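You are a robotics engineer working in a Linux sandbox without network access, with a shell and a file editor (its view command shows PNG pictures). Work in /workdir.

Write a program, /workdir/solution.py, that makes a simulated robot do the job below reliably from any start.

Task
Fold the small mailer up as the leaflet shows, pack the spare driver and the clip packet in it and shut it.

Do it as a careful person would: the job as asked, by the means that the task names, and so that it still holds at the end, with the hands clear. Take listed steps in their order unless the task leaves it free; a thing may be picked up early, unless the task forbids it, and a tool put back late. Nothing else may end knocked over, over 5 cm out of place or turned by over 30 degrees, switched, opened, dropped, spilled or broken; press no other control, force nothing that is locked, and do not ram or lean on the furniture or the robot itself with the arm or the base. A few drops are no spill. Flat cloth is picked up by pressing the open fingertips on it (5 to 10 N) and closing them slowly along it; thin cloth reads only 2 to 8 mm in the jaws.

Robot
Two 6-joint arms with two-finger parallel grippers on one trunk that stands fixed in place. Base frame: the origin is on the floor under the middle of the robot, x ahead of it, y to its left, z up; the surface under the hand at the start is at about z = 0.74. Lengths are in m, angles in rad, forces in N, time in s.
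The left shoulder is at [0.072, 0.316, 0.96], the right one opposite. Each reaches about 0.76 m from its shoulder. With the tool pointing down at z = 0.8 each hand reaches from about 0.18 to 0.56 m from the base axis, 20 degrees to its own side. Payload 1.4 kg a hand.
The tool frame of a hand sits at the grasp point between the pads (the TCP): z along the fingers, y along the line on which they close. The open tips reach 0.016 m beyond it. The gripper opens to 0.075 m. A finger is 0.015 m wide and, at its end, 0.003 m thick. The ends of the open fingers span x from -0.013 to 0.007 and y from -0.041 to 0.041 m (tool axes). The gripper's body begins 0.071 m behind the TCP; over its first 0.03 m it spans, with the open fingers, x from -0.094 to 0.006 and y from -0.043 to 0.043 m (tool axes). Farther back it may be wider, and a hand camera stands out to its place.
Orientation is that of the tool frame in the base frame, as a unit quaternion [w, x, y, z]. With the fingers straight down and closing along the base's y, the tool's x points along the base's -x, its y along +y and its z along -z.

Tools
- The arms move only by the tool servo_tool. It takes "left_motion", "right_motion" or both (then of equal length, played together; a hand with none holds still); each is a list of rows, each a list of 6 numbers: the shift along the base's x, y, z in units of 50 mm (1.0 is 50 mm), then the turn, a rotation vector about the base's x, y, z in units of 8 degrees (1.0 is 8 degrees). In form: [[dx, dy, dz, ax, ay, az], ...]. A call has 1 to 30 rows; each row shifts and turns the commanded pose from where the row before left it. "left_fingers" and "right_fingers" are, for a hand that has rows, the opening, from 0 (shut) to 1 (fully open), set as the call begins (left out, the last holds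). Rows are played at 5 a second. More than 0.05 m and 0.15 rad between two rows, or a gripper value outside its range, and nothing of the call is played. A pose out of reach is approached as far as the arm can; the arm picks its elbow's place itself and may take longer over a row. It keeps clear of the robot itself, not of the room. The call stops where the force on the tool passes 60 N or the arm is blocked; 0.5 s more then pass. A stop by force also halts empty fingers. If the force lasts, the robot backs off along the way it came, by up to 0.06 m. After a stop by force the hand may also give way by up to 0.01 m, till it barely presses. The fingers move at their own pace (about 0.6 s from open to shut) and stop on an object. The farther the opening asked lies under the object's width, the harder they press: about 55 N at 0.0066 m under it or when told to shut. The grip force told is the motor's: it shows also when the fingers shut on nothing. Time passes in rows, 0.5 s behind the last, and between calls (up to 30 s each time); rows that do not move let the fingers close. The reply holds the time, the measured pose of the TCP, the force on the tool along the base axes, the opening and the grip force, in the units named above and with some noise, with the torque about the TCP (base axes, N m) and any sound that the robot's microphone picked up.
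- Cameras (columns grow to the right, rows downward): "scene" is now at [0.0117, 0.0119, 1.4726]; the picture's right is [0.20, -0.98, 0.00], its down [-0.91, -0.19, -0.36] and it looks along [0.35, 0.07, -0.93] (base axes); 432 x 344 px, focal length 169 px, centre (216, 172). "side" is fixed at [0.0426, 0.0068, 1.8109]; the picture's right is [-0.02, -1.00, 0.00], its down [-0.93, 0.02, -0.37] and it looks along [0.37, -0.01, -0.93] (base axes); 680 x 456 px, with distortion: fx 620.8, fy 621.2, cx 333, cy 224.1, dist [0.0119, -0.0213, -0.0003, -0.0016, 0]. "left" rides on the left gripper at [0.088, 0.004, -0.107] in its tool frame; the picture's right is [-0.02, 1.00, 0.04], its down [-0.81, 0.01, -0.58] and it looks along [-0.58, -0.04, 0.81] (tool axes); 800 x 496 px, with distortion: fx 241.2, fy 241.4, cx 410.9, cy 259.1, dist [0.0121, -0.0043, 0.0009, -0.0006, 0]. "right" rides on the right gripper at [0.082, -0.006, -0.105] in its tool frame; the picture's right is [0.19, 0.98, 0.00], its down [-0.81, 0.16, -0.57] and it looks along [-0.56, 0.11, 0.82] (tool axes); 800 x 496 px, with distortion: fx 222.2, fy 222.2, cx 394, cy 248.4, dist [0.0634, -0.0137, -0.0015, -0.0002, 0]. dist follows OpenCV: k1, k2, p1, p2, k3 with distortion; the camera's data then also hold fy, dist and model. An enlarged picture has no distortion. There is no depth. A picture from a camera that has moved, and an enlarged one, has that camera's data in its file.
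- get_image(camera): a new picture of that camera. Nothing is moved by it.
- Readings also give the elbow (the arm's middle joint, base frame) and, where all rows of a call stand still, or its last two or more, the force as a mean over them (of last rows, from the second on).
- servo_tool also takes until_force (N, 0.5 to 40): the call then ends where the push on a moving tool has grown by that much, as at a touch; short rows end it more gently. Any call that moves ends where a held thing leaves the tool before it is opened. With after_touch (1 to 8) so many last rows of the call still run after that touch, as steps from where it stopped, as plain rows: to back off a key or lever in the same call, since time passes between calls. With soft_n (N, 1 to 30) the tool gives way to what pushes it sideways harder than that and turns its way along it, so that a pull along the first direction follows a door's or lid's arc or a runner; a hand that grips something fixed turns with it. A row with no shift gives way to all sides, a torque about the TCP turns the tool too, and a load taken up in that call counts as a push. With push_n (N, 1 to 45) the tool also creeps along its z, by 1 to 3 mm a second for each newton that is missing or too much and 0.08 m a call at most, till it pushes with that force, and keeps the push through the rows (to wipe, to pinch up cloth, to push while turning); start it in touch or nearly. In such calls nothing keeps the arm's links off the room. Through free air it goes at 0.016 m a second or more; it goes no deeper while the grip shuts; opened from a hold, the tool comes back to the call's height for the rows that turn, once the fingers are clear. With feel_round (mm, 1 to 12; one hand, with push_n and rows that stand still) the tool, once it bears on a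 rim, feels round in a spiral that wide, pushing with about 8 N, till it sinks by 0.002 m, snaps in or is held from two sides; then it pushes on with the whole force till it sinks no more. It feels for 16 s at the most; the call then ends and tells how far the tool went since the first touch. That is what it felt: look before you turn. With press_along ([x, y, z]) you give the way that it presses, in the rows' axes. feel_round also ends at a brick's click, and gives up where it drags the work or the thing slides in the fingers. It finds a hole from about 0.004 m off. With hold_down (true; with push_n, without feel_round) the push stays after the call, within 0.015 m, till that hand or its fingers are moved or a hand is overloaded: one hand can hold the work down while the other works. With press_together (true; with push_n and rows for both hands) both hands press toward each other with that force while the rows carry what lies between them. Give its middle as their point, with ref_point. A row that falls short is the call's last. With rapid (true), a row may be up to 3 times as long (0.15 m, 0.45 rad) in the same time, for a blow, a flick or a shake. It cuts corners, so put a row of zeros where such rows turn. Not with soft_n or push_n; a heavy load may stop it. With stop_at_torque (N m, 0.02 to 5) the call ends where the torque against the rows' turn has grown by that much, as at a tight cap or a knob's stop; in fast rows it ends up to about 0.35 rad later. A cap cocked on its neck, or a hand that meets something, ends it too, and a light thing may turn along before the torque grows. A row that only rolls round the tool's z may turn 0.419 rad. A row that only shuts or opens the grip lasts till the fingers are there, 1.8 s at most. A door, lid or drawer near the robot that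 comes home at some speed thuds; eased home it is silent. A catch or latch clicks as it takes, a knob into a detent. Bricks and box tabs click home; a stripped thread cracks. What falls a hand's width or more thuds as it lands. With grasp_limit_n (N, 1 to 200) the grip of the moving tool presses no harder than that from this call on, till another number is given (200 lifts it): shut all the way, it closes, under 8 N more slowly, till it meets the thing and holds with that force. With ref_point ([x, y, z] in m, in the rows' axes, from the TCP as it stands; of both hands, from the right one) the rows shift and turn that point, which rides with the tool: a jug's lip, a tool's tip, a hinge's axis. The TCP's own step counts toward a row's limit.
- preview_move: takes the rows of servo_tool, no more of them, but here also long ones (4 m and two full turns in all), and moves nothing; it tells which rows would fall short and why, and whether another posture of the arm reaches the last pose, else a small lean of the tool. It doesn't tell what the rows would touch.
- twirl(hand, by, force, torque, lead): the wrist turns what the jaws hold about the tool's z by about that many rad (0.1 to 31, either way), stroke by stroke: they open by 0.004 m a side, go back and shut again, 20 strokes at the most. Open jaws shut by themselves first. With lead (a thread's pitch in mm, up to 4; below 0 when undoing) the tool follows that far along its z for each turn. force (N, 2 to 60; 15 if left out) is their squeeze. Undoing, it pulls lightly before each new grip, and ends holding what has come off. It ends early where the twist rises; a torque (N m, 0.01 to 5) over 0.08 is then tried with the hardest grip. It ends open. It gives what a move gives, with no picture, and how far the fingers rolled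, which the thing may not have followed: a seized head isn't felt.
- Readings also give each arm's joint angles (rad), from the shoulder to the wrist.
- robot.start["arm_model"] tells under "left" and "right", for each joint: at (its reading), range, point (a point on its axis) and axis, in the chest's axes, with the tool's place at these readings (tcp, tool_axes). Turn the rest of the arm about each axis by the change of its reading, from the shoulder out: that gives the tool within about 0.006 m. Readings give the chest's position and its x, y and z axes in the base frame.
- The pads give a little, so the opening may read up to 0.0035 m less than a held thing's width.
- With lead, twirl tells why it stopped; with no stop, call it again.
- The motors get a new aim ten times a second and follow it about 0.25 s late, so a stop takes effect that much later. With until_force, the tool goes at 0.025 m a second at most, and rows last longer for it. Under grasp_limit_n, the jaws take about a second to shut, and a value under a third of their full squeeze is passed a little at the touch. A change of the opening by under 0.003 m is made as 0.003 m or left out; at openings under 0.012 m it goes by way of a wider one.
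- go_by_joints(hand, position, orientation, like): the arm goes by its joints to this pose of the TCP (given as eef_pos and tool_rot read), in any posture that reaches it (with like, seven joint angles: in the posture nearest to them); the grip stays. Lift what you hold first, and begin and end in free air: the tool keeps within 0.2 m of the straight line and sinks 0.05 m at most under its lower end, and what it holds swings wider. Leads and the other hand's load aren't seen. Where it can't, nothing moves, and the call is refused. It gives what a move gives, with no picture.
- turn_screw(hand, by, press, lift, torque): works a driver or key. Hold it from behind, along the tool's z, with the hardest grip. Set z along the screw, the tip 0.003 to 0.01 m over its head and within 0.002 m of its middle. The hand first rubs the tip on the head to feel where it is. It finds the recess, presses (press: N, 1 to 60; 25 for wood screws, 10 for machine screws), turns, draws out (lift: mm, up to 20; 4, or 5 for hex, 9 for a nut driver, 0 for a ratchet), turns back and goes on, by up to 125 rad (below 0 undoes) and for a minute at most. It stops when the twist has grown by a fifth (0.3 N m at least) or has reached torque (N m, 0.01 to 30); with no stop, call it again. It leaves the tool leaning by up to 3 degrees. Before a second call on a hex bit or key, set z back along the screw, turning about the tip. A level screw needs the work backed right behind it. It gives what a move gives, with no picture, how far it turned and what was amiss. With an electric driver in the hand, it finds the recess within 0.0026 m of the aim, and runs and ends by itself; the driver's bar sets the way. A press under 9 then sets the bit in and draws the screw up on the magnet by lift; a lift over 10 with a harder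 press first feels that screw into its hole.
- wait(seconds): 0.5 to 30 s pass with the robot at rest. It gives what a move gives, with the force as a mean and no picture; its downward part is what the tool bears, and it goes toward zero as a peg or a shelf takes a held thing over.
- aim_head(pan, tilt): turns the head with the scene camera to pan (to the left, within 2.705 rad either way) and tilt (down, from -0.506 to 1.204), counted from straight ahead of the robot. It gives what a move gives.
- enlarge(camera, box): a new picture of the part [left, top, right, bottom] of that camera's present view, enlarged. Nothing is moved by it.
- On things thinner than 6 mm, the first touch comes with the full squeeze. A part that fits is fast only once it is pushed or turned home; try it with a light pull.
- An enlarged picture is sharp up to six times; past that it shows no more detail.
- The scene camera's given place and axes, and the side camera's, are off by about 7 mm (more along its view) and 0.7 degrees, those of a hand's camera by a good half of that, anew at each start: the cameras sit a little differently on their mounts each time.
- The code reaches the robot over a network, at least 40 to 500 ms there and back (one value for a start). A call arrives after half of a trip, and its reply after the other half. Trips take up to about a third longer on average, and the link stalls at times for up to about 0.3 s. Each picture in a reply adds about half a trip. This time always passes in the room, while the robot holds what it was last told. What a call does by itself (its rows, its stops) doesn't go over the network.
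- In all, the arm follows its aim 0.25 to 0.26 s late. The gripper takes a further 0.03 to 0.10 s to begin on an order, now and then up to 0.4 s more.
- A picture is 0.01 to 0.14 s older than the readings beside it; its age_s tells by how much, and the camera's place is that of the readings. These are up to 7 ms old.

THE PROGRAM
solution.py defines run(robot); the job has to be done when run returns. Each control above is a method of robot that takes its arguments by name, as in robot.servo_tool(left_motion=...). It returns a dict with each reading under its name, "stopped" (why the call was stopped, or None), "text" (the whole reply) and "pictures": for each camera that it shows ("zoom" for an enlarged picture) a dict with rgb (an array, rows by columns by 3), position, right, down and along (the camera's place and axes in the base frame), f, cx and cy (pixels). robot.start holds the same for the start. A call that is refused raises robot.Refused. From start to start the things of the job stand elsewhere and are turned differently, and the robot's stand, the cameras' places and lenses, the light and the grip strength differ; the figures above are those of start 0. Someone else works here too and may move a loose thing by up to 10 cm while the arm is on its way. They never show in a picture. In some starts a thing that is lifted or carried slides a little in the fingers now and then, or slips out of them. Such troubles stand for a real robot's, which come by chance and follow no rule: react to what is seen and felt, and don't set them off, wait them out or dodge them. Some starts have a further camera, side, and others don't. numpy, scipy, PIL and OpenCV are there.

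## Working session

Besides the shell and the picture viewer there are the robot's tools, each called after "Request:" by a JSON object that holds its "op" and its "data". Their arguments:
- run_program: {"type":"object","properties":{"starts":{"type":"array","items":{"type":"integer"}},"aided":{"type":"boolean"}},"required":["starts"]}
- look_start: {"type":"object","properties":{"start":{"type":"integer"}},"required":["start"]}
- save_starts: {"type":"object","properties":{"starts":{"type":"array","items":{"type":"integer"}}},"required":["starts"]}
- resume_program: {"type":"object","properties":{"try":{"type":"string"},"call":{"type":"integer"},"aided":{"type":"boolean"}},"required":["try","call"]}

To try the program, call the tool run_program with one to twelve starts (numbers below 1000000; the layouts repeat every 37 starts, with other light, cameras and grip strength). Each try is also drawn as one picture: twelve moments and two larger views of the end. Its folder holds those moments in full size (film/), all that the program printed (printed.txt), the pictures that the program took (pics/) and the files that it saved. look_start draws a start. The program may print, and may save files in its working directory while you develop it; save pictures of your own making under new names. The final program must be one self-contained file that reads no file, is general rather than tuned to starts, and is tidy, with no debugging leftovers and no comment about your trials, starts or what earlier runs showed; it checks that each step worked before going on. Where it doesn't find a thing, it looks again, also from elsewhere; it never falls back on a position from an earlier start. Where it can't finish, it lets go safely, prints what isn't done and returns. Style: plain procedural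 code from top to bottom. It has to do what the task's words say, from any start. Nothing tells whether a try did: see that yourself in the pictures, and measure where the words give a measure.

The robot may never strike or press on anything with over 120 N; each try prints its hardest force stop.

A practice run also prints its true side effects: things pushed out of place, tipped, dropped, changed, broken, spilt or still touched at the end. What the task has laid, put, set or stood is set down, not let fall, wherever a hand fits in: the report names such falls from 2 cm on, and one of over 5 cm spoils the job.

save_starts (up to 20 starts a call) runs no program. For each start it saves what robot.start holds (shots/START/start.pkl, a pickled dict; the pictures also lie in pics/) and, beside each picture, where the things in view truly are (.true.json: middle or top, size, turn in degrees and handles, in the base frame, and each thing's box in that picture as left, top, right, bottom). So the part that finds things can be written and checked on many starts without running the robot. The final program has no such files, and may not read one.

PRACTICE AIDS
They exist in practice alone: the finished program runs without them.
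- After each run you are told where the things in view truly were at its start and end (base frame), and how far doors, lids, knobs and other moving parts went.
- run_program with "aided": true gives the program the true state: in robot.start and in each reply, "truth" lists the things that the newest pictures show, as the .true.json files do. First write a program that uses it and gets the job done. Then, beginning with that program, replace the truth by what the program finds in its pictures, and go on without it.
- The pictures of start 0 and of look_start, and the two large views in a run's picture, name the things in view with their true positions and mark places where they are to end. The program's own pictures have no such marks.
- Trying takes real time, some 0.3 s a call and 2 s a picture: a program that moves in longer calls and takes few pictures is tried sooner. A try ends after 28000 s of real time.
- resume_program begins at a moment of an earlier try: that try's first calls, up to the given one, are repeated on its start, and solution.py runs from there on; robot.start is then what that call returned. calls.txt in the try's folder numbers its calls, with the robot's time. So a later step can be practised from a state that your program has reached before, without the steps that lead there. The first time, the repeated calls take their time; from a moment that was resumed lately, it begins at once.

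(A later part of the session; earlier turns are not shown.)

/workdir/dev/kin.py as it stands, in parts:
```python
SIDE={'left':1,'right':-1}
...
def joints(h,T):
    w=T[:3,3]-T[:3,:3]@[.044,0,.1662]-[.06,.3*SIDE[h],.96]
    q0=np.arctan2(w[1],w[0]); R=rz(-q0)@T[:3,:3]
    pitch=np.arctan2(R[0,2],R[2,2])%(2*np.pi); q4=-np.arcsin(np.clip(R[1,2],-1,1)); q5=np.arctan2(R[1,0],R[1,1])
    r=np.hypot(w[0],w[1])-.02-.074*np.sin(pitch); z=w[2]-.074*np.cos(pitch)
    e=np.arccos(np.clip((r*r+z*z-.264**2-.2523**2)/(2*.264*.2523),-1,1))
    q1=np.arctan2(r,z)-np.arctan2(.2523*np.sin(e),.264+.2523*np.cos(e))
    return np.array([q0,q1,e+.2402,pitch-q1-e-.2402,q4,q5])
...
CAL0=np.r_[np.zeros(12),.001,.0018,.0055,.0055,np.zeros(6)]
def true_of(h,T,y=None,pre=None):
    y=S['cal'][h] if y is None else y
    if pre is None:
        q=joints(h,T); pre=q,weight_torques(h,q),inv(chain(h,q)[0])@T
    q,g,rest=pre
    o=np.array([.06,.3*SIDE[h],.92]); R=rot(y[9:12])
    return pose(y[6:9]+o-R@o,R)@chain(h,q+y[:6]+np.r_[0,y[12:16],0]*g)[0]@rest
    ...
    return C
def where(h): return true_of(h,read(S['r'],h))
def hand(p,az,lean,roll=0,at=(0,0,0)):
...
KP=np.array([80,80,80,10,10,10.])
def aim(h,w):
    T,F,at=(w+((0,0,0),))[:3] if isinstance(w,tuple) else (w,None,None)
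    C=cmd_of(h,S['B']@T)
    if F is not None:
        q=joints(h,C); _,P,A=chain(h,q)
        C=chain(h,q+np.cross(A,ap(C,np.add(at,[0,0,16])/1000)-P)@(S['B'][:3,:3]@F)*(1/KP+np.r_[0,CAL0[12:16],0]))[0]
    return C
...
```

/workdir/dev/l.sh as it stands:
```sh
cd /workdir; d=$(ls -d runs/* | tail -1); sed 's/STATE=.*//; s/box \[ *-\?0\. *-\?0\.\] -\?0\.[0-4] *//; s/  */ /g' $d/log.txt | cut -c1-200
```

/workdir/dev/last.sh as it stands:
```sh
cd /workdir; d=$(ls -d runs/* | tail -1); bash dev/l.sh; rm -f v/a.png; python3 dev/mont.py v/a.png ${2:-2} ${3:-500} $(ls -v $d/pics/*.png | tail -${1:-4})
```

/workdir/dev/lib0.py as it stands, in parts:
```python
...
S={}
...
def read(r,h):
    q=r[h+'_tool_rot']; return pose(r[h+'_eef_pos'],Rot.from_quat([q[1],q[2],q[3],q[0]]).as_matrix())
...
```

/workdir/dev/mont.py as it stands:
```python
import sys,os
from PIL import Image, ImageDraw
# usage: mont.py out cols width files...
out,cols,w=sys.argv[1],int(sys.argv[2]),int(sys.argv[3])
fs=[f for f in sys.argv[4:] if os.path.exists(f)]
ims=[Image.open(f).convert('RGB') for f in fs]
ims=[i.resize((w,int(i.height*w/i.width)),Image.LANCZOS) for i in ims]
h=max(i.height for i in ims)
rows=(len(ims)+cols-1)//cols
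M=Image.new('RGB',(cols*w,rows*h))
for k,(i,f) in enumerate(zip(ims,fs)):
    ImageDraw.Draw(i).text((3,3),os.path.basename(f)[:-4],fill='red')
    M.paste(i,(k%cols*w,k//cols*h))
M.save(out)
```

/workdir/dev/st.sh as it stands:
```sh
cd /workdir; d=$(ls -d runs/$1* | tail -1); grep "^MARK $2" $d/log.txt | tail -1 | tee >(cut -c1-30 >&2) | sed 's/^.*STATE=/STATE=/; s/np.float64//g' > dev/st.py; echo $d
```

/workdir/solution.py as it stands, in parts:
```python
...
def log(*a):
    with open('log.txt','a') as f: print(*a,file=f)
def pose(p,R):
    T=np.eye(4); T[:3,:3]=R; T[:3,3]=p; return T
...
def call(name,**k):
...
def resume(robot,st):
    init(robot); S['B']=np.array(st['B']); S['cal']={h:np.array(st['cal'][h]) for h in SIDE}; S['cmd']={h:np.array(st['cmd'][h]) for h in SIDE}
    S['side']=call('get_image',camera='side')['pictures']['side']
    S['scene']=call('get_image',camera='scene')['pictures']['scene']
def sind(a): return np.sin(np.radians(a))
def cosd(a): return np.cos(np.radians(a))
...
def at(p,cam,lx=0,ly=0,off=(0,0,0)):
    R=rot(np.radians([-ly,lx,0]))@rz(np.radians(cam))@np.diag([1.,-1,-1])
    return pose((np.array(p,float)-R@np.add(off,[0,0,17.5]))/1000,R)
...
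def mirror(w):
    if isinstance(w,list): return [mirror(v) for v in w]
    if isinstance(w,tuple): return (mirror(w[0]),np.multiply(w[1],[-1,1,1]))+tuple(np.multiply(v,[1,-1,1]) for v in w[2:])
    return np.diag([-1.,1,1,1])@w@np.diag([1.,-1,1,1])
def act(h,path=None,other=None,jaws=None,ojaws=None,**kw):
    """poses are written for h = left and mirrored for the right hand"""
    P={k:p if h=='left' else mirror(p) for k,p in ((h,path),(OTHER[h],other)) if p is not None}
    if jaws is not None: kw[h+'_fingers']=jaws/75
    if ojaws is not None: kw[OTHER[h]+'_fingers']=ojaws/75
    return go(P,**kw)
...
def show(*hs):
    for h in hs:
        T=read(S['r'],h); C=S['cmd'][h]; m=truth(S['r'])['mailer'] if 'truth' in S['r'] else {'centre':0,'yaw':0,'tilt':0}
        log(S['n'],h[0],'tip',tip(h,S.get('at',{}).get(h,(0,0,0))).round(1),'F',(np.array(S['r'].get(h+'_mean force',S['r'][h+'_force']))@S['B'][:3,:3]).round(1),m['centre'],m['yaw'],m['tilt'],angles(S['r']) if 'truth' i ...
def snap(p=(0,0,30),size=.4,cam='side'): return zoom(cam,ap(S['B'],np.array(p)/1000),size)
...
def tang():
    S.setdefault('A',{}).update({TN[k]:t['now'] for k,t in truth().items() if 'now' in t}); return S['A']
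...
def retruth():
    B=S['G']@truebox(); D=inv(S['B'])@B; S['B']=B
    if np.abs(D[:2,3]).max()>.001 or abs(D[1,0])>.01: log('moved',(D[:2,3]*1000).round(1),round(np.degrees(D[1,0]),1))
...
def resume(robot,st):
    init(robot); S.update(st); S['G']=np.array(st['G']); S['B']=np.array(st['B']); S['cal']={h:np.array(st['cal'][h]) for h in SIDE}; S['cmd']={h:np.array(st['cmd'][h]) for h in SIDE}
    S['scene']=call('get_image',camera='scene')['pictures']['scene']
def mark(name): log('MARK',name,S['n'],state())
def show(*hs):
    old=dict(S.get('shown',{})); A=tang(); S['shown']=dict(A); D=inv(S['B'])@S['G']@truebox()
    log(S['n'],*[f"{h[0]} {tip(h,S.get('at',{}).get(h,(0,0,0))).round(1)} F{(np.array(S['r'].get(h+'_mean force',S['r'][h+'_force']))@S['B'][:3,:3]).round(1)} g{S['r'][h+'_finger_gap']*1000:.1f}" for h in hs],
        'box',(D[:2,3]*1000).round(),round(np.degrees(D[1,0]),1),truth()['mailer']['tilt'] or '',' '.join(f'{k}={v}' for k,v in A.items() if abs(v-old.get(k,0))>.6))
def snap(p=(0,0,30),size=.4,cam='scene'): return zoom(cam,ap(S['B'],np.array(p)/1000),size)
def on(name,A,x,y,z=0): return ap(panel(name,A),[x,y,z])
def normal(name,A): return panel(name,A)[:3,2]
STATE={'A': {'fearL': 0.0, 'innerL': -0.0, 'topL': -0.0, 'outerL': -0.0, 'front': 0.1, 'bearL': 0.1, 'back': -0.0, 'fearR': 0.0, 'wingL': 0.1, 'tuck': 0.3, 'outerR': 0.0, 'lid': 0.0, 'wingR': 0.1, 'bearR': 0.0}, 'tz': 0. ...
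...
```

Request:
{"op": "resume_program", "data": {"try": "032_start14", "call": 56, "aided": true}}

```text
start 14: the program ran to its end; ended at 158 s after 36 calls; force stops 0; side effects: none; picture: runs/033_start14/film.png
truly, at the start (base frame, m): small mailer middle [0.47, -0.174, 0.742], turned 15.0 degrees; spare driver middle [0.607, 0.267, 0.75], turned -141.0 degrees; small mailer inside top [0.469, -0.17, 0.743], turned 15.0 degrees; clip packet middle [0.373, -0.358, 0.748], turned -50.0 degrees; small mailer left outer wall middle [0.357, -0.204, 0.742], turned to -0.0 degrees (shut 90.0, open 0.0); small mailer left wall top middle [0.325, -0.212, 0.742], turned to -0.0 degrees (shut 90.0, open 0.0); small mailer left front ear middle [0.387, -0.278, 0.742], turned to -0.0 degrees (shut 90.0, open 0.0); small mailer left inner wall middle [0.295, -0.22, 0.742], turned to -0.0 degrees (shut 90.0, open 0.0); small mailer left back ear middle [0.346, -0.125, 0.742], turned to 0.0 degrees (shut 90.0, open 0.0); small mailer front wall middle [0.491, -0.252, 0.742], turned to 0.0 degrees (shut 90.0, open 0.0); small mailer back wall middle [0.45, -0.096, 0.742], turned to -0.0 degrees (shut 90.0, open 0.0); small mailer left lid wing middle [0.335, -0.044, 0.742], turned to 0.0 degrees (shut 90.0, open 0.0); small mailer lid middle [0.43, -0.02, 0.742], turned to -0.0 degrees (shut 90.0, open 0.0); small mailer right front ear middle [0.594, -0.223, 0.742], turned to -0.0 degrees (shut 90.0, open 0.0); small mailer right outer wall middle [0.584, -0.144, 0.742], turned to -0.0 degrees (shut 90.0, open 0.0); small mailer right back ear middle [0.554, -0.07, 0.742], turned to 0.0 degrees (shut 90.0, open 0.0)
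truly, at the end (base frame, m): small mailer middle [0.455, -0.202, 0.742], turned 11.0 degrees; spare driver middle [0.607, 0.267, 0.75], turned -141.0 degrees; small mailer inside top [0.454, -0.198, 0.743], turned 11.0 degrees; clip packet middle [0.375, -0.367, 0.748], turned -52.0 degrees; small mailer tuck flap middle [0.411, 0.029, 0.742], turned to -0.0 degrees (shut 90.0, open 0.0); small mailer lid middle [0.425, -0.045, 0.742], turned to 0.0 degrees (shut 90.0, open 0.0); small mailer left lid wing middle [0.329, -0.063, 0.742], turned to 0.1 degrees (shut 90.0, open 0.0); small mailer left front ear middle [0.364, -0.3, 0.742], turned to 0.0 degrees (shut 90.0, open 0.0); small mailer right lid wing middle [0.521, -0.027, 0.742], turned to 0.1 degrees (shut 90.0, open 0.0); small mailer left wall top middle [0.307, -0.23, 0.742], turned to -0.0 degrees (shut 90.0, open 0.0); small mailer left inner wall middle [0.276, -0.236, 0.742], turned to -0.0 degrees (shut 90.0, open 0.0); small mailer left outer wall middle [0.339, -0.224, 0.742], turned to 0.0 degrees (shut 90.0, open 0.0); small mailer back wall middle [0.44, -0.123, 0.742], turned to -0.0 degrees (shut 90.0, open 0.0); small mailer left back ear middle [0.334, -0.144, 0.742], turned to 0.1 degrees (shut 90.0, open 0.0); small mailer front wall middle [0.469, -0.281, 0.742], turned to 0.1 degrees (shut 90.0, open 0.0); small mailer right back ear middle [0.545, -0.104, 0.742], turned to 0.0 degrees (shut 90.0, open 0.0)
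truly, parts that move: small mailer left outer wall turns from 90 (shut) to 0 (open) degrees: -0 at the start, -0.1 to -0 on the way, 0 at the end; small mailer left wall top turns from 90 (shut) to 0 (open) degrees: -0 at the start, -0 to -0 on the way, -0 at the end; small mailer left front ear turns from 90 (shut) to 0 (open) degrees: -0 at the start, -0 to -0 on the way, 0 at the end; small mailer left inner wall turns from 90 (shut) to 0 (open) degrees: -0 at the start, -0 to -0 on the way, -0 at the end; small mailer left back ear turns from 90 (shut) to 0 (open) degrees: 0 at the start, 0 to 0.1 on the way, 0.1 at the end; small mailer front wall turns from 90 (shut) to 0 (open) degrees: 0 at the start, 0 to 0.1 on the way, 0.1 at the end; small mailer back wall turns from 90 (shut) to 0 (open) degrees: -0 at the start, -0 to -0 on the way, -0 at the end; small mailer left lid wing turns from 90 (shut) to 0 (open) degrees: 0 at the start, 0 to 0.1 on the way, 0.1 at the end
```

```bash
cd /workdir && bash dev/l.sh
```

```text
0 0 0 6 tip [ -1. -45. 1.] card [ 1. -32. 0.] [-1.7, 4.4, 4.6] back 39.0 13.0
12 0 0 6 tip [ -2. -43. 0.] card [ 1. -29. 0.] [-3.1, 5.4, 5.8] back 34.0 16.0
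-12 0 0 6 tip [ -0. -52. 0.] card [ 5. -47. 0.] [-1.6, 3.8, 5.3] back 49.0 20.0
0 25 0 6 tip [ 2. -44. 1.] card [ 5. -31. 0.] [-2.3, 3.6, 4.8] back 44.0 26.0
0 0 30 6 tip [ 0. -53. 1.] card [ 3. -31. 0.] [2.2, 1.1, 3.1] back 49.0 13.0
0 0 30 16 tip [ -2. -20. 2.] card [ 1. -13. 0.] [-3.4, 15.1, 17.6] back 12.0 -0.0
-12 0 0 2.5 tip [ 2. -59. 1.] card [ 2. -44. 0.] [-1.5, 2.1, 1.1] back 68.0 0.0
MARK x 92 
```

```bash
cd /workdir
cat > dev/steps.py <<'E'
def press(h,T,F):
    up=lambda z:pose([0,0,z/1000],np.eye(3))@T
    act(h,[up(30),up(6)]); act(h,[T]+[(T,[0,0,-f]) for f in (F/5,F/2,F)],step=.015)
def unpress(h,T,z=40):
    act(h,[T,pose([0,0,z/1000],np.eye(3))@T],step=.025)
def pry(h,p,d,cam,g,top,N=12,D=34,side=0):
    d=np.array(d); s=np.sign(d@[sind(cam),-cosd(cam)]); e=np.array([cosd(cam),sind(cam)])*side
    def f(l,z,w=0,F=0,n=0): return (at([*p,z],cam,*(d*l+e),(0,-s*(g+w)/2,0)),[*(-d*n),-F],(0,-s*g*(.5 if l<2 else .35),0))
    act(h,[f(3,70,6),f(3,10,6)],jaws=g+6,grasp_limit_n=200)
    act(h,[f(3,1,6),f(3,1,6,5)],step=.006); show(h)
    act(h,[f(3,1,6,D)],step=.015); show(h)
    act(h,[f(3,1,0,D,N/3)],jaws=0,grasp_limit_n=N,rest=4); show(h)
    for a in np.linspace(0,top,5)[1:]:
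        act(h,[f(3-b,1,0,D,N/3) for b in (a-top/8,a)],step=.01); show(h)
    call('wait',seconds=2)
    act(h,[f(3-a,1,0,D/2)],jaws=min(75,g+12),grasp_limit_n=200)
    act(h,[f(3-a,1),f(3-a,30),f(0,80)],step=.02); show(h); retruth()
E
cat > dev/f7.py <<'E'
def run(robot):
    resume(robot,STATE); h='left'; o='right'
    pry(h,(-20,205),(0,1),180,55.7,42); mark('tuck')
    H=mirror(at([60,10,2],180,0,-40,(0,2,0))); press(o,H,20)
    A=tang(); e=on('tuck',A,0,260.7); log(e)
    act(h,[at([30,285,40],180,0,60),at([30,270,e[2]/2-1],180,0,62,(0,2,0))],jaws=0); show(h)
    act(h,[at([30,240,4],180,0,62,(0,2,0))],step=.01); show(h)
    def f(a,k=1):
        r=np.interp(a,[25,75],[190,70]); B={'back':a}; return at(on('back',B,30,51.5+r,np.interp(a,[0,25,75],[4,12,-2.5])),180,0,np.interp(a,[90,145],[62,45]),(0,-2,0)),normal('back',B)*k*200/r
    for a in (20,40,60,80):
        act(h,[f(a-10),f(a)],step=.015); show(h)
    call('wait',seconds=3)
    act(h,[f(60,0),f(45,0),f(30,0)],step=.02); show(h); mark('back1')
    unpress(o,H,20); retruth()
    H=mirror(at([60,-100,2],170,0,-42,(0,2,0))); press(o,H,22)
    for a in (60,80,100,120,140):
        act(h,[f(a-10,a/120),f(a,a/120)],step=.015); show(h)
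    call('wait',seconds=6); show(h); snap((0,0,60),.5)
    act(h,[f(a,0) for a in (130,110,90,70,55)],step=.02); show(h)
    unpress(o,H,60); retruth(); snap((0,0,60),.5)
    mark('back')
E
cat > dev/mk.sh <<'E'
cd /workdir; cat dev/{lib0,vis0,kin,mail,clear,steps,st}.py dev/$1.py > solution.py; python3 dev/dry.py
E
bash dev/mk.sh f7
```

```text
REACH 68 left 1 0.02 [-0.61  1.14  0.97  1.51 -0.53 -0.74]
TABLE 71 left 1 -9
TABLE 72 left 0 -4
calls 91
```

Request:
{"op": "resume_program", "data": {"try": "032_start14", "call": 56, "aided": true}}

```text
start 14: the program ran to its end; ended at 167 s after 35 calls; force stops 0; side effects: none; picture: runs/034_start14/film.png
truly, at the start (base frame, m): small mailer middle [0.47, -0.174, 0.742], turned 15.0 degrees; spare driver middle [0.607, 0.267, 0.75], turned -141.0 degrees; small mailer inside top [0.469, -0.17, 0.743], turned 15.0 degrees; clip packet middle [0.373, -0.358, 0.748], turned -50.0 degrees; small mailer left outer wall middle [0.357, -0.204, 0.742], turned to -0.0 degrees (shut 90.0, open 0.0); small mailer left wall top middle [0.325, -0.212, 0.742], turned to -0.0 degrees (shut 90.0, open 0.0); small mailer left front ear middle [0.387, -0.278, 0.742], turned to -0.0 degrees (shut 90.0, open 0.0); small mailer left inner wall middle [0.295, -0.22, 0.742], turned to -0.0 degrees (shut 90.0, open 0.0); small mailer left back ear middle [0.346, -0.125, 0.742], turned to 0.0 degrees (shut 90.0, open 0.0); small mailer front wall middle [0.491, -0.252, 0.742], turned to 0.0 degrees (shut 90.0, open 0.0); small mailer back wall middle [0.45, -0.096, 0.742], turned to -0.0 degrees (shut 90.0, open 0.0); small mailer left lid wing middle [0.335, -0.044, 0.742], turned to 0.0 degrees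 (shut 90.0, open 0.0); small mailer lid middle [0.43, -0.02, 0.742], turned to -0.0 degrees (shut 90.0, open 0.0); small mailer right front ear middle [0.594, -0.223, 0.742], turned to -0.0 degrees (shut 90.0, open 0.0); small mailer right outer wall middle [0.584, -0.144, 0.742], turned to -0.0 degrees (shut 90.0, open 0.0); small mailer right back ear middle [0.554, -0.07, 0.742], turned to 0.0 degrees (shut 90.0, open 0.0)
truly, at the end (base frame, m): small mailer middle [0.424, -0.092, 0.742], turned 1.0 degrees; spare driver middle [0.607, 0.267, 0.75], turned -141.0 degrees; small mailer inside top [0.424, -0.088, 0.743], turned 1.0 degrees; clip packet middle [0.373, -0.358, 0.748], turned -50.0 degrees; small mailer lid middle [0.422, 0.013, 0.804], turned to 81.1 degrees (shut 90.0, open 0.0); small mailer tuck flap middle [0.422, 0.008, 0.879], turned to 1.4 degrees (shut 90.0, open 0.0); small mailer right front ear middle [0.534, -0.168, 0.742], turned to 0.0 degrees (shut 90.0, open 0.0); small mailer right lid wing middle [0.52, 0.016, 0.804], turned to -1.3 degrees (shut 90.0, open 0.0); small mailer front wall middle [0.426, -0.172, 0.742], turned to -0.0 degrees (shut 90.0, open 0.0); small mailer back wall middle [0.422, -0.012, 0.748], turned to 12.2 degrees (shut 90.0, open 0.0); small mailer right outer wall middle [0.542, -0.089, 0.742], turned to 0.0 degrees (shut 90.0, open 0.0); small mailer left lid wing middle [0.324, 0.011, 0.804], turned to -1.3 degrees (shut 90.0, open 0.0); small mailer right back ear middle [0.53, -0.011, 0.748], turned to 0.0 degrees (shut 90.0, open 0.0); small mailer right wall top middle [0.574, -0.088, 0.742], turned to -0.0 degrees (shut 90.0, open 0.0); small mailer right inner wall middle [0.606, -0.087, 0.742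], turned to -0.0 degrees (shut 90.0, open 0.0); small mailer left back ear middle [0.315, -0.016, 0.748], turned to 0.1 degrees (shut 90.0, open 0.0)
truly, parts that move: small mailer left outer wall turns from 90 (shut) to 0 (open) degrees: -0 at the start, -0 to -0 on the way, 0 at the end; small mailer left wall top turns from 90 (shut) to 0 (open) degrees: -0 at the start, -0 to -0 on the way, -0 at the end; small mailer left front ear turns from 90 (shut) to 0 (open) degrees: -0 at the start, -0 to -0 on the way, 0 at the end; small mailer left inner wall turns from 90 (shut) to 0 (open) degrees: -0 at the start, -0 to -0 on the way, -0 at the end; small mailer left back ear turns from 90 (shut) to 0 (open) degrees: 0 at the start, 0 to 0.1 on the way, 0.1 at the end; small mailer front wall turns from 90 (shut) to 0 (open) degrees: 0 at the start, 0 to 2.5 on the way, -0 at the end; small mailer back wall turns from 90 (shut) to 0 (open) degrees: -0 at the start, -0 to 29.9 on the way, 12.2 at the end; small mailer left lid wing turns from 90 (shut) to 0 (open) degrees: 0 at the start, -4 to 0.1 on the way, -1.3 at the end
```

```bash
cd /workdir && bash dev/last.sh 2 2 600
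```

```text
59 l [-20.2 239.6 -1.1] F[0.4 0.5 5.2] g61.9 
60 l [-25.3 242.6 -8. ] F[ 0.2 0.8 33.4] g61.9 
61 l [-24.6 240.4 -7.5] F[ 0.1 4.1 32.6] g60.7 
62 l [-22.8 230.9 -3.3] F[-0.5 4.3 32.4] g43.7 
63 l [-21.3 215.7 -1.1] F[-1. 2.8 34.1] g16.8 
64 l [-20.5 206.9 -2.2] F[-1.4 2.3 33.2] g0.0 
65 l [-19.7 206.5 -2.3] F[-2.6 3. 31.8] g0.0 
REACH 68 left 1 0.02 [-0.61 1.14 0.97 1.51 -0.53 -0.74]
68 l [-19.4 233.2 79.6] F[ 2.8 -1.7 -1.1] g67.6 
MARK tuck 68 
[ 0. 260.6993 0.2707]
TABLE 71 left 1 -9
71 l [ 31.4 272.4 4. ] F[0.2 0.5 0.2] g0.0 
TABLE 72 left 0 -4
72 l [ 30.2 257.1 2.1] F[ 0.9 10.1 0.3] g0.0 
73 l [ 28.7 242.5 71.8] F[-0.6 7. 0.7] g0.0 back=9.2 tuck=5.8 lid=12.6
74 l [ 29.5 164.2 118.8] F[-0.7 1.7 1.3] g0.0 tuck=3.6 lid=52.7
75 l [ 30.4 102.7 106.5] F[-2.1 2.4 1.7] g0.0 back=8.2 tuck=1.5 lid=84.6
76 l [29.7 62.9 83.2] F[-2.7 1.6 2.1] g0.0 back=4.0 lid=115.7
78 l [ 28.7 203.4 97.7] F[-4.4 -1.7 0.4] g0.0 back=0.5 lid=63.1
MARK back1 78 
82 l [ 29.8 105.4 98.5] F[-1.2 0.9 1.9] g0.0 box [ -0. -16.] -1.7 back=1.3 lid=80.6
83 l [29.7 68.6 75. ] F[-1.9 2.1 0.9] g0.0 box [ -0. -16.] -1.7 1 back=3.6 lid=103.6
84 l [28.2 44.3 73.1] F[-5.1 2.8 2. ] g0.0 box [ -0. -16.] -1.4 2 front=1.8 back=6.2 lid=118.9
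85 l [27.5 24.9 59.3] F[-1.2 3.8 3.4] g0.0 box [ -1. -17.] -1.2 3 front=2.5 back=10.3 lid=134.6
86 l [27. 8.2 47.7] F[-4.4 5.9 4.5] g0.0 box [ -1. -16.] -1.2 front=0.0 back=29.9 wingL=-3.7 lid=136.8 wingR=-3.7
87 l [27. 8.1 47.9] F[-1.8 3.8 3.7] g0.0 box [ -1. -16.] -1.3 
89 l [ 28.5 119.9 93.7] F[ 0.6 -0.6 -1.2] g0.0 box [ -1. -16.] -1.2 back=12.2 wingL=-1.3 lid=81.2 wingR=-1.3
moved [ -0.6 -16.4] -1.2
MARK back 91 
```

```bash
cd /workdir
python3 - <<'E'
s=open('/workdir/dev/kin.py').read()
s=s.replace("def where(h): return true_of(h,read(S['r'],h))","""FLEX=np.array([.001,.001,.0018,.0055,.0055,.0055])
def where(h):
    T=read(S['r'],h); y=S['cal'][h].copy(); y[:6]-=FLEX*KP*(joints(h,S['cmd'][h])-joints(h,T))
    return true_of(h,T,y)""").replace("(1/KP+np.r_[0,CAL0[12:16],0])","(1/KP+FLEX)")
open('/workdir/dev/kin.py','w').write(s)
s=open('/workdir/dev/steps.py').read()
s=s[:s.index('def pry')]+'''def pry(h,p,d,cam,g,top,N=12,D=34,side=0):
    d=np.array(d); s=np.sign(d@[sind(cam),-cosd(cam)]); e=np.array([cosd(cam),sind(cam)])*side
    def f(l,z,w=0,F=0,n=0): return (at([*p,z],cam,*(d*l+e),(0,-s*(g+w)/2,0)),[*(-d*n),-F],(0,-s*g*(.5 if l<2 else .2),0))
    S['at']={h:(0,-s*g/2*SIDE[h],0)}
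    act(h,[f(3,70),f(3,10)],jaws=g+11,grasp_limit_n=200)
    act(h,[f(3,1),f(3,1,0,5)],step=.006); show(h)
    act(h,[f(3,1,0,5)],jaws=g,rest=1); show(h)
    act(h,[f(3,1,0,D/2),f(3,1,0,D)],step=.015); show(h)
    act(h,[f(3,1,0,D,N/3)],jaws=0,grasp_limit_n=N,rest=3); show(h)
    for a in np.linspace(0,top,5)[1:]:
        act(h,[f(3-b,1,0,D,N/3) for b in (a-top/8,a)],step=.01); show(h)
    call('wait',seconds=2)
    act(h,[f(3-a,1,0,D/2)],jaws=min(75,g+12),grasp_limit_n=200)
    act(h,[f(3-a,1,12),f(8-a,25,12),f(0,80)],step=.02); show(h); retruth(); S['at']={}
'''
open('/workdir/dev/steps.py','w').write(s)
s=open('/workdir/dev/f7.py').read()
s=s.replace("mark('tuck')\n","mark('tuck')\n    if tang()['tuck']<8 and 'DRY' not in globals(): return\n").replace(",62,",",56,").replace("[62,45]","[56,45]").replace("0,60),at","0,56),at")
open('/workdir/dev/f7.py','w').write(s)
E
bash dev/mk.sh f7
```

```text
calls 92
```

Request:
{"op": "resume_program", "data": {"try": "032_start14", "call": 56, "aided": true}}

```text
start 14: the program ran to its end; ended at 169 s after 36 calls; force stops 0; side effects: none; picture: runs/035_start14/film.png
truly, at the start (base frame, m): small mailer middle [0.47, -0.174, 0.742], turned 15.0 degrees; spare driver middle [0.607, 0.267, 0.75], turned -141.0 degrees; small mailer inside top [0.469, -0.17, 0.743], turned 15.0 degrees; clip packet middle [0.373, -0.358, 0.748], turned -50.0 degrees; small mailer left outer wall middle [0.357, -0.204, 0.742], turned to -0.0 degrees (shut 90.0, open 0.0); small mailer left wall top middle [0.325, -0.212, 0.742], turned to -0.0 degrees (shut 90.0, open 0.0); small mailer left front ear middle [0.387, -0.278, 0.742], turned to -0.0 degrees (shut 90.0, open 0.0); small mailer left inner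 wall middle [0.295, -0.22, 0.742], turned to -0.0 degrees (shut 90.0, open 0.0); small mailer left back ear middle [0.346, -0.125, 0.742], turned to 0.0 degrees (shut 90.0, open 0.0); small mailer front wall middle [0.491, -0.252, 0.742], turned to 0.0 degrees (shut 90.0, open 0.0); small mailer back wall middle [0.45, -0.096, 0.742], turned to -0.0 degrees (shut 90.0, open 0.0); small mailer left lid wing middle [0.335, -0.044, 0.742], turned to 0.0 degrees (shut 90.0, open 0.0); small mailer lid middle [0.43, -0.02, 0.742], turned to -0.0 degrees (shut 90.0, open 0.0); small mailer right front ear middle [0.594, -0.223, 0.742], turned to -0.0 degrees (shut 90.0, open 0.0); small mailer right outer wall middle [0.584, -0.144, 0.742], turned to -0.0 degrees (shut 90.0, open 0.0); small mailer right back ear middle [0.554, -0.07, 0.742], turned to 0.0 degrees (shut 90.0, open 0.0)
truly, at the end (base frame, m): small mailer middle [0.423, -0.093, 0.742], turned 2.0 degrees; spare driver middle [0.607, 0.267, 0.75], turned -141.0 degrees; small mailer inside top [0.423, -0.089, 0.743], turned 2.0 degrees; clip packet middle [0.373, -0.358, 0.748], turned -50.0 degrees; small mailer lid middle [0.419, 0.014, 0.803], turned to 81.3 degrees (shut 90.0, open 0.0); small mailer tuck flap middle [0.42, 0.002, 0.875], turned to 22.3 degrees (shut 90.0, open 0.0); small mailer right front ear middle [0.533, -0.168, 0.742], turned to 0.0 degrees (shut 90.0, open 0.0); small mailer right lid wing middle [0.517, 0.018, 0.803], turned to -1.3 degrees (shut 90.0, open 0.0); small mailer front wall middle [0.426, -0.173, 0.742], turned to -0.0 degrees (shut 90.0, open 0.0); small mailer back wall middle [0.42, -0.013, 0.747], turned to 10.6 degrees (shut 90.0, open 0.0); small mailer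 right outer wall middle [0.541, -0.089, 0.742], turned to 0.0 degrees (shut 90.0, open 0.0); small mailer left lid wing middle [0.321, 0.011, 0.803], turned to -1.3 degrees (shut 90.0, open 0.0); small mailer right back ear middle [0.528, -0.01, 0.747], turned to 0.0 degrees (shut 90.0, open 0.0); small mailer right wall top middle [0.573, -0.087, 0.742], turned to 0.0 degrees (shut 90.0, open 0.0); small mailer right inner wall middle [0.604, -0.086, 0.742], turned to 0.0 degrees (shut 90.0, open 0.0); small mailer left back ear middle [0.313, -0.018, 0.747], turned to 0.1 degrees (shut 90.0, open 0.0)
truly, parts that move: small mailer left outer wall turns from 90 (shut) to 0 (open) degrees: -0 at the start, -0.1 to -0 on the way, -0 at the end; small mailer left wall top turns from 90 (shut) to 0 (open) degrees: -0 at the start, -0 to -0 on the way, -0 at the end; small mailer left front ear turns from 90 (shut) to 0 (open) degrees: -0 at the start, -0 to -0 on the way, 0 at the end; small mailer left inner wall turns from 90 (shut) to 0 (open) degrees: -0 at the start, -0 to -0 on the way, -0 at the end; small mailer left back ear turns from 90 (shut) to 0 (open) degrees: 0 at the start, 0 to 0.1 on the way, 0.1 at the end; small mailer front wall turns from 90 (shut) to 0 (open) degrees: 0 at the start, 0 to 1.8 on the way, -0 at the end; small mailer back wall turns from 90 (shut) to 0 (open) degrees: -0 at the start, -0 to 26.8 on the way, 10.6 at the end; small mailer left lid wing turns from 90 (shut) to 0 (open) degrees: 0 at the start, -4 to 0.1 on the way, -1.3 at the end
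```

```bash
cd /workdir && bash dev/last.sh 2 2 600
```

```text
59 l [-20. 207.8 1. ] F[ 0.6 -0.5 4.1] g67.0 
60 l [-19.5 206.6 1.2] F[ 0.8 -0.1 3.7] g56.1 box [-0. 2.] -0.0 
61 l [-21.9 206.5 -1.2] F[-0.7 1.4 33.1] g56.1 box [-0. 2.] -0.0 
62 l [-21.6 206.5 -0.9] F[ 0.2 4. 33.3] g56.1 box [-0. 2.] -0.0 
63 l [-20.3 205.4 0.1] F[-1.2 6.9 33.8] g54.8 box [-0. 2.] -0.0 tuck=10.1
64 l [-21.5 205.1 0.5] F[-0.8 6.8 34.9] g54.2 box [-0. 2.] -0.0 tuck=21.3
65 l [-21.2 204.9 2.7] F[-1.7 6.2 34.1] g53.6 box [-0. 2.] -0.1 tuck=33.4
66 l [-20.7 204.3 5.1] F[-1. 6.3 36.6] g52.5 box [-0. 2.] -0.1 tuck=44.5
69 l [-20.6 205.2 80.1] F[ 2.2 -1.4 0.7] g67.4 box [-0. 2.] -0.0 tuck=20.8
moved [-0.2 1.9] -0.0
MARK tuck 69 
[ 0. 257.3305 18.359 ]
72 l [ 31.5 271.7 13.3] F[-2.8 0. 1.4] g0.0 
73 l [ 29.4 242.9 4.9] F[ 1.7 1.9 -1.3] g0.0 
74 l [ 28.4 226.8 72.8] F[ 5. 2.2 -3. ] g0.0 back=12.0 tuck=23.6 lid=9.1
75 l [ 29.5 167.8 107.7] F[ 1.5 2.9 -0.2] g0.0 back=14.7 tuck=27.5 lid=39.0
76 l [ 29.9 102.2 107.1] F[-4.4 2.6 2.7] g0.0 back=7.9 tuck=22.5 lid=85.3
77 l [30.6 57.5 89.9] F[-0.5 1. 2.2] g0.0 back=3.7 lid=117.1
79 l [ 28.6 200.7 98.2] F[-0.2 -0.9 0.2] g0.0 back=0.5 lid=64.1
MARK back1 79 
83 l [ 28.5 102.8 98.9] F[-1.8 2.1 0.8] g0.0 box [ -1. -19.] -1.0 lid=80.9
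84 l [27.3 65.1 75.5] F[-4.9 2.8 1.2] g0.0 box [ -1. -19.] -1.0 back=3.6 lid=104.7
85 l [27.5 40.5 74.1] F[-4.8 3.7 1.5] g0.0 box [ -2. -19.] -0.7 1 front=1.0 back=5.7 lid=119.6
86 l [27.3 22.1 62.1] F[-5.9 5.7 1.4] g0.0 box [ -2. -19.] -0.7 2 front=1.8 back=8.7 lid=133.9
87 l [26.8 4.5 51.2] F[1. 2.6 3.7] g0.0 box [ -2. -19.] -0.6 front=-0.0 back=26.8 wingL=-3.6 lid=136.8 wingR=-3.6
88 l [26.9 4.7 51.4] F[-0.8 3.2 3.4] g0.0 box [ -2. -19.] -0.6 
90 l [ 27. 116.7 95.4] F[ 3.8 -1.4 -1.5] g0.0 box [ -2. -19.] -0.7 back=10.6 wingL=-1.3 lid=81.3 wingR=-1.3
moved [ -1.8 -19.1] -0.7
MARK back 92 
```

```bash
cd /workdir && bash dev/st.sh 035 tuck
python3 - <<'E'
s=open('/workdir/dev/steps.py').read()
s='''def up(T,z): return pose([0,0,z/1000],np.eye(3))@T
def press(h,T,F):
    act(h,[up(T,30),up(T,6)]); show(h); act(h,[T,(T,[0,0,-3])],step=.006); show(h); act(h,[(T,[0,0,-f]) for f in (F/3,F*2/3,F)],step=.015); show(h); S['held']=T,F; retruth()
def unpress(h,z=40):
    T,F=S['held']
    act(h,[(T,[0,0,-f]) for f in (F*2/3,F/3,3)],step=.02); show(h)
    act(h,[(T,[0,0,3]),up(T,z)],step=.012); show(h); retruth()
'''+s[s.index('def pry'):]
open('/workdir/dev/steps.py','w').write(s)
E
cat > dev/f7.py <<'E'
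def run(robot):
    resume(robot,STATE); h='left'; o='right'
    act(o,mirror(at([60,10,80],180,0,-40)),jaws=0)
    press(o,mirror(at([60,10,2],180,0,-40,(0,-2,0))),18)
    fork=lambda p,l:at(p,180,0,l,(0,37.5,0)); S['at']={h:(0,37.5,0)}
    act(h,[fork([20,290,50],60),fork([20,272,8],69)],jaws=75); show(h)
    act(h,[fork([20,235,3],69),(fork([20,200,4],69),[0,-1,0]),(fork([20,180,6],69),[0,-1.5,.5])],step=.012); show(h)
    def g(a,k=1): B={'back':a}; return fork(on('back',B,20,178,-1.5),np.interp(a,[15,75],[69,38])),normal('back',B)*k*1.5
    for a in (15,30,45,60,75):
        act(h,[g(a-7.5),g(a)],step=.015); show(h)
    call('wait',seconds=2)
    act(h,[g(a,0) for a in (60,45,33)]+[fork(on('back',{'back':33},20,280,-1.5),60)],step=.025); show(h); mark('back1'); S['at']={}
    unpress(o,20)
    press(o,mirror(at([60,-98,2],170,0,-42,(0,-2,0))),22)
    def f(a,k=1):
        r=np.interp(a,[40,90],[105,60]); B={'back':a}; return at(on('back',B,40,51.5+r,-2.5),180,0,np.interp(a,[90,145],[62,45]),(0,-2,0)),normal('back',B)*k*200/r
    act(h,[at([40,260,60],180,0,62),f(25,0)],jaws=0); show(h)
    for a in (40,60,80,100,120,140):
        act(h,[f(a-10,a/120),f(a,a/120)],step=.015); show(h)
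    call('wait',seconds=6); show(h); snap((0,0,60),.5)
    act(h,[f(a,0) for a in (130,110,90,70,55)],step=.02); show(h)
    unpress(o,60); snap((0,0,60),.5)
    mark('back')
E
bash dev/mk.sh f7
```

```text
runs/035_start14
calls 101MARK tuck 69 STATE={'A': {'fea
```

Request:
{"op": "resume_program", "data": {"try": "035_start14", "call": 69, "aided": true}}

```text
start 14: the program ran to its end; ended at 179 s after 32 calls; force stops 0; side effects: none; picture: runs/036_start14/film.png
truly, at the start (base frame, m): small mailer middle [0.47, -0.174, 0.742], turned 15.0 degrees; spare driver middle [0.607, 0.267, 0.75], turned -141.0 degrees; small mailer inside top [0.469, -0.17, 0.743], turned 15.0 degrees; clip packet middle [0.373, -0.358, 0.748], turned -50.0 degrees; small mailer left outer wall middle [0.357, -0.204, 0.742], turned to -0.0 degrees (shut 90.0, open 0.0); small mailer left wall top middle [0.325, -0.212, 0.742], turned to -0.0 degrees (shut 90.0, open 0.0); small mailer left front ear middle [0.387, -0.278, 0.742], turned to -0.0 degrees (shut 90.0, open 0.0); small mailer left inner wall middle [0.295, -0.22, 0.742], turned to -0.0 degrees (shut 90.0, open 0.0); small mailer left back ear middle [0.346, -0.125, 0.742], turned to 0.0 degrees (shut 90.0, open 0.0); small mailer front wall middle [0.491, -0.252, 0.742], turned to 0.0 degrees (shut 90.0, open 0.0); small mailer back wall middle [0.45, -0.096, 0.742], turned to -0.0 degrees (shut 90.0, open 0.0); small mailer left lid wing middle [0.335, -0.044, 0.742], turned to 0.0 degrees (shut 90.0, open 0.0); small mailer lid middle [0.43, -0.02, 0.742], turned to -0.0 degrees (shut 90.0, open 0.0); small mailer right front ear middle [0.594, -0.223, 0.742], turned to -0.0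 degrees (shut 90.0, open 0.0); small mailer right outer wall middle [0.584, -0.144, 0.742], turned to -0.0 degrees (shut 90.0, open 0.0); small mailer right back ear middle [0.554, -0.07, 0.742], turned to 0.0 degrees (shut 90.0, open 0.0)
truly, at the end (base frame, m): small mailer middle [0.423, -0.074, 0.742], turned 3.0 degrees; spare driver middle [0.607, 0.267, 0.75], turned -141.0 degrees; small mailer inside top [0.423, -0.07, 0.743], turned 3.0 degrees; clip packet middle [0.373, -0.358, 0.748], turned -50.0 degrees; small mailer lid middle [0.42, 0.001, 0.847], turned to 0.9 degrees (shut 90.0, open 0.0); small mailer right lid wing middle [0.518, 0.005, 0.848], turned to 0.1 degrees (shut 90.0, open 0.0); small mailer back wall middle [0.421, -0.016, 0.77], turned to 77.1 degrees (shut 90.0, open 0.0); small mailer right front ear middle [0.534, -0.148, 0.742], turned to 0.1 degrees (shut 90.0, open 0.0); small mailer front wall middle [0.427, -0.154, 0.742], turned to -0.0 degrees (shut 90.0, open 0.0); small mailer right back ear middle [0.528, -0.011, 0.769], turned to -1.3 degrees (shut 90.0, open 0.0); small mailer tuck flap middle [0.42, 0.007, 0.921], turned to 20.8 degrees (shut 90.0, open 0.0); small mailer right outer wall middle [0.541, -0.069, 0.742], turned to 0.0 degrees (shut 90.0, open 0.0); small mailer left lid wing middle [0.322, -0.004, 0.848], turned to 0.1 degrees (shut 90.0, open 0.0); small mailer right wall top middle [0.573, -0.067, 0.742], turned to -0.0 degrees (shut 90.0, open 0.0); small mailer left back ear middle [0.313, -0.021, 0.769], turned to -1.2 degrees (shut 90.0, open 0.0); small mailer right inner wall middle [0.605, -0.066, 0.742], turned to -0.0 degrees (shut 90.0, open 0.0)
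truly, parts that move: small mailer left outer wall turns from 90 (shut) to 0 (open) degrees: -0 at the start, -0.1 to -0 on the way, -0.1 at the end; small mailer left wall top turns from 90 (shut) to 0 (open) degrees: -0 at the start, -0 to -0 on the way, -0 at the end; small mailer left front ear turns from 90 (shut) to 0 (open) degrees: -0 at the start, -0 to -0 on the way, 0 at the end; small mailer left inner wall turns from 90 (shut) to 0 (open) degrees: -0 at the start, -0 to -0 on the way, -0 at the end; small mailer left back ear turns from 90 (shut) to 0 (open) degrees: 0 at the start, -1.2 to 0.1 on the way, -1.2 at the end; small mailer front wall turns from 90 (shut) to 0 (open) degrees: 0 at the start, 0 to 7.8 on the way, -0 at the end; small mailer back wall turns from 90 (shut) to 0 (open) degrees: -0 at the start, -0 to 135.3 on the way, 77.1 at the end; small mailer left lid wing turns from 90 (shut) to 0 (open) degrees: 0 at the start, 0 to 0.1 on the way, 0.1 at the end
```

```bash
cd /workdir && bash dev/last.sh 2 2 600
```

```text
72 r [63.3 9.6 15.2] F[-1. 0.1 0.3] g0.0 tuck=20.8
73 r [60.6 9.2 3.2] F[-0.2 0.1 3.7] g0.0 
74 r [61.9 9.4 4.9] F[ 0.7 -0.9 19.8] g0.0 
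75 l [ 18.5 272.5 10.8] F[0.1 0.1 0.2] g74.5 
76 l [ 16.3 179.6 6.1] F[ 0.7 1.2 -2.2] g74.5 back=4.0 lid=2.8
77 l [ 16.6 175.1 32.5] F[ 2.4 0.6 -4.2] g74.5 back=10.9 lid=7.1
78 l [ 15.5 164.5 58.7] F[ 0.2 1.7 -1.7] g74.8 back=22.3 lid=9.4
79 l [ 14.4 146.9 84.3] F[-1.7 2.6 -1.5] g74.8 back=36.3
80 l [ 14.4 120.1 107. ] F[-2. 2.9 0.4] g74.8 back=52.2
81 l [ 14.2 87.6 122.4] F[-4.2 2.8 -2.3] g74.8 back=68.2
83 l [ 17.1 244.5 120.6] F[-0.1 -1.2 -1. ] g74.5 back=32.3 lid=0.9
MARK back1 83 
84 r [60.4 8.6 3.3] F[-4. -1.3 3.2] g0.0 
85 r [60.2 12.5 24.7] F[ 1.2 0.2 -0.7] g0.0 
86 r [ 61.9 -96.4 13.5] F[ 2.3 -0.4 -1.7] g0.0 
87 r [ 61.3 -97.6 4.2] F[-1.7 0.8 2.7] g0.0 
88 r [ 64.2 -97.7 5. ] F[ 1.5 0.1 22.9] g0.0 
89 l [ 37. 150.1 40.7] F[ 2.1 0.4 -1.1] g0.0 
90 l [ 38.3 135.8 64.8] F[-1.5 -0. -0.3] g0.0 1 front=0.9 back=37.8
91 l [ 38.6 100. 75.2] F[-0.2 1.6 -0.1] g0.0 box [ 0. -1.] 0.2 4 front=3.4 back=50.7
92 l [40.4 69.2 71. ] F[ 1.6 2.6 -0.5] g0.0 box [ 0. -3.] 0.7 8 front=7.8 back=63.0
93 l [40.2 43.3 66.3] F[-3.5 3.4 2.6] g0.0 box [-0. -2.] 0.5 5 front=5.0 back=91.1 lid=0.9
94 l [40.1 25. 54.6] F[-4.4 4.2 3.4] g0.0 box [-0. -1.] 0.1 1 front=1.4 back=114.3
95 l [40.7 9. 41.5] F[-3.7 3.8 3. ] g0.0 front=-0.0 bearL=-0.9 back=135.3 bearR=-0.9
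96 l [40.8 9. 41.9] F[-1.3 3. 2.6] g0.0 
98 l [ 39.9 107.1 69.8] F[ 3.3 -1.4 -2.3] g0.0 back=77.2
99 r [ 61.7 -96.7 4.8] F[ 2.7 -1.3 0.8] g0.0 
100 r [ 60.8 -96.2 62.7] F[-2.1 0.2 -0.2] g0.0 
MARK back 101 
```

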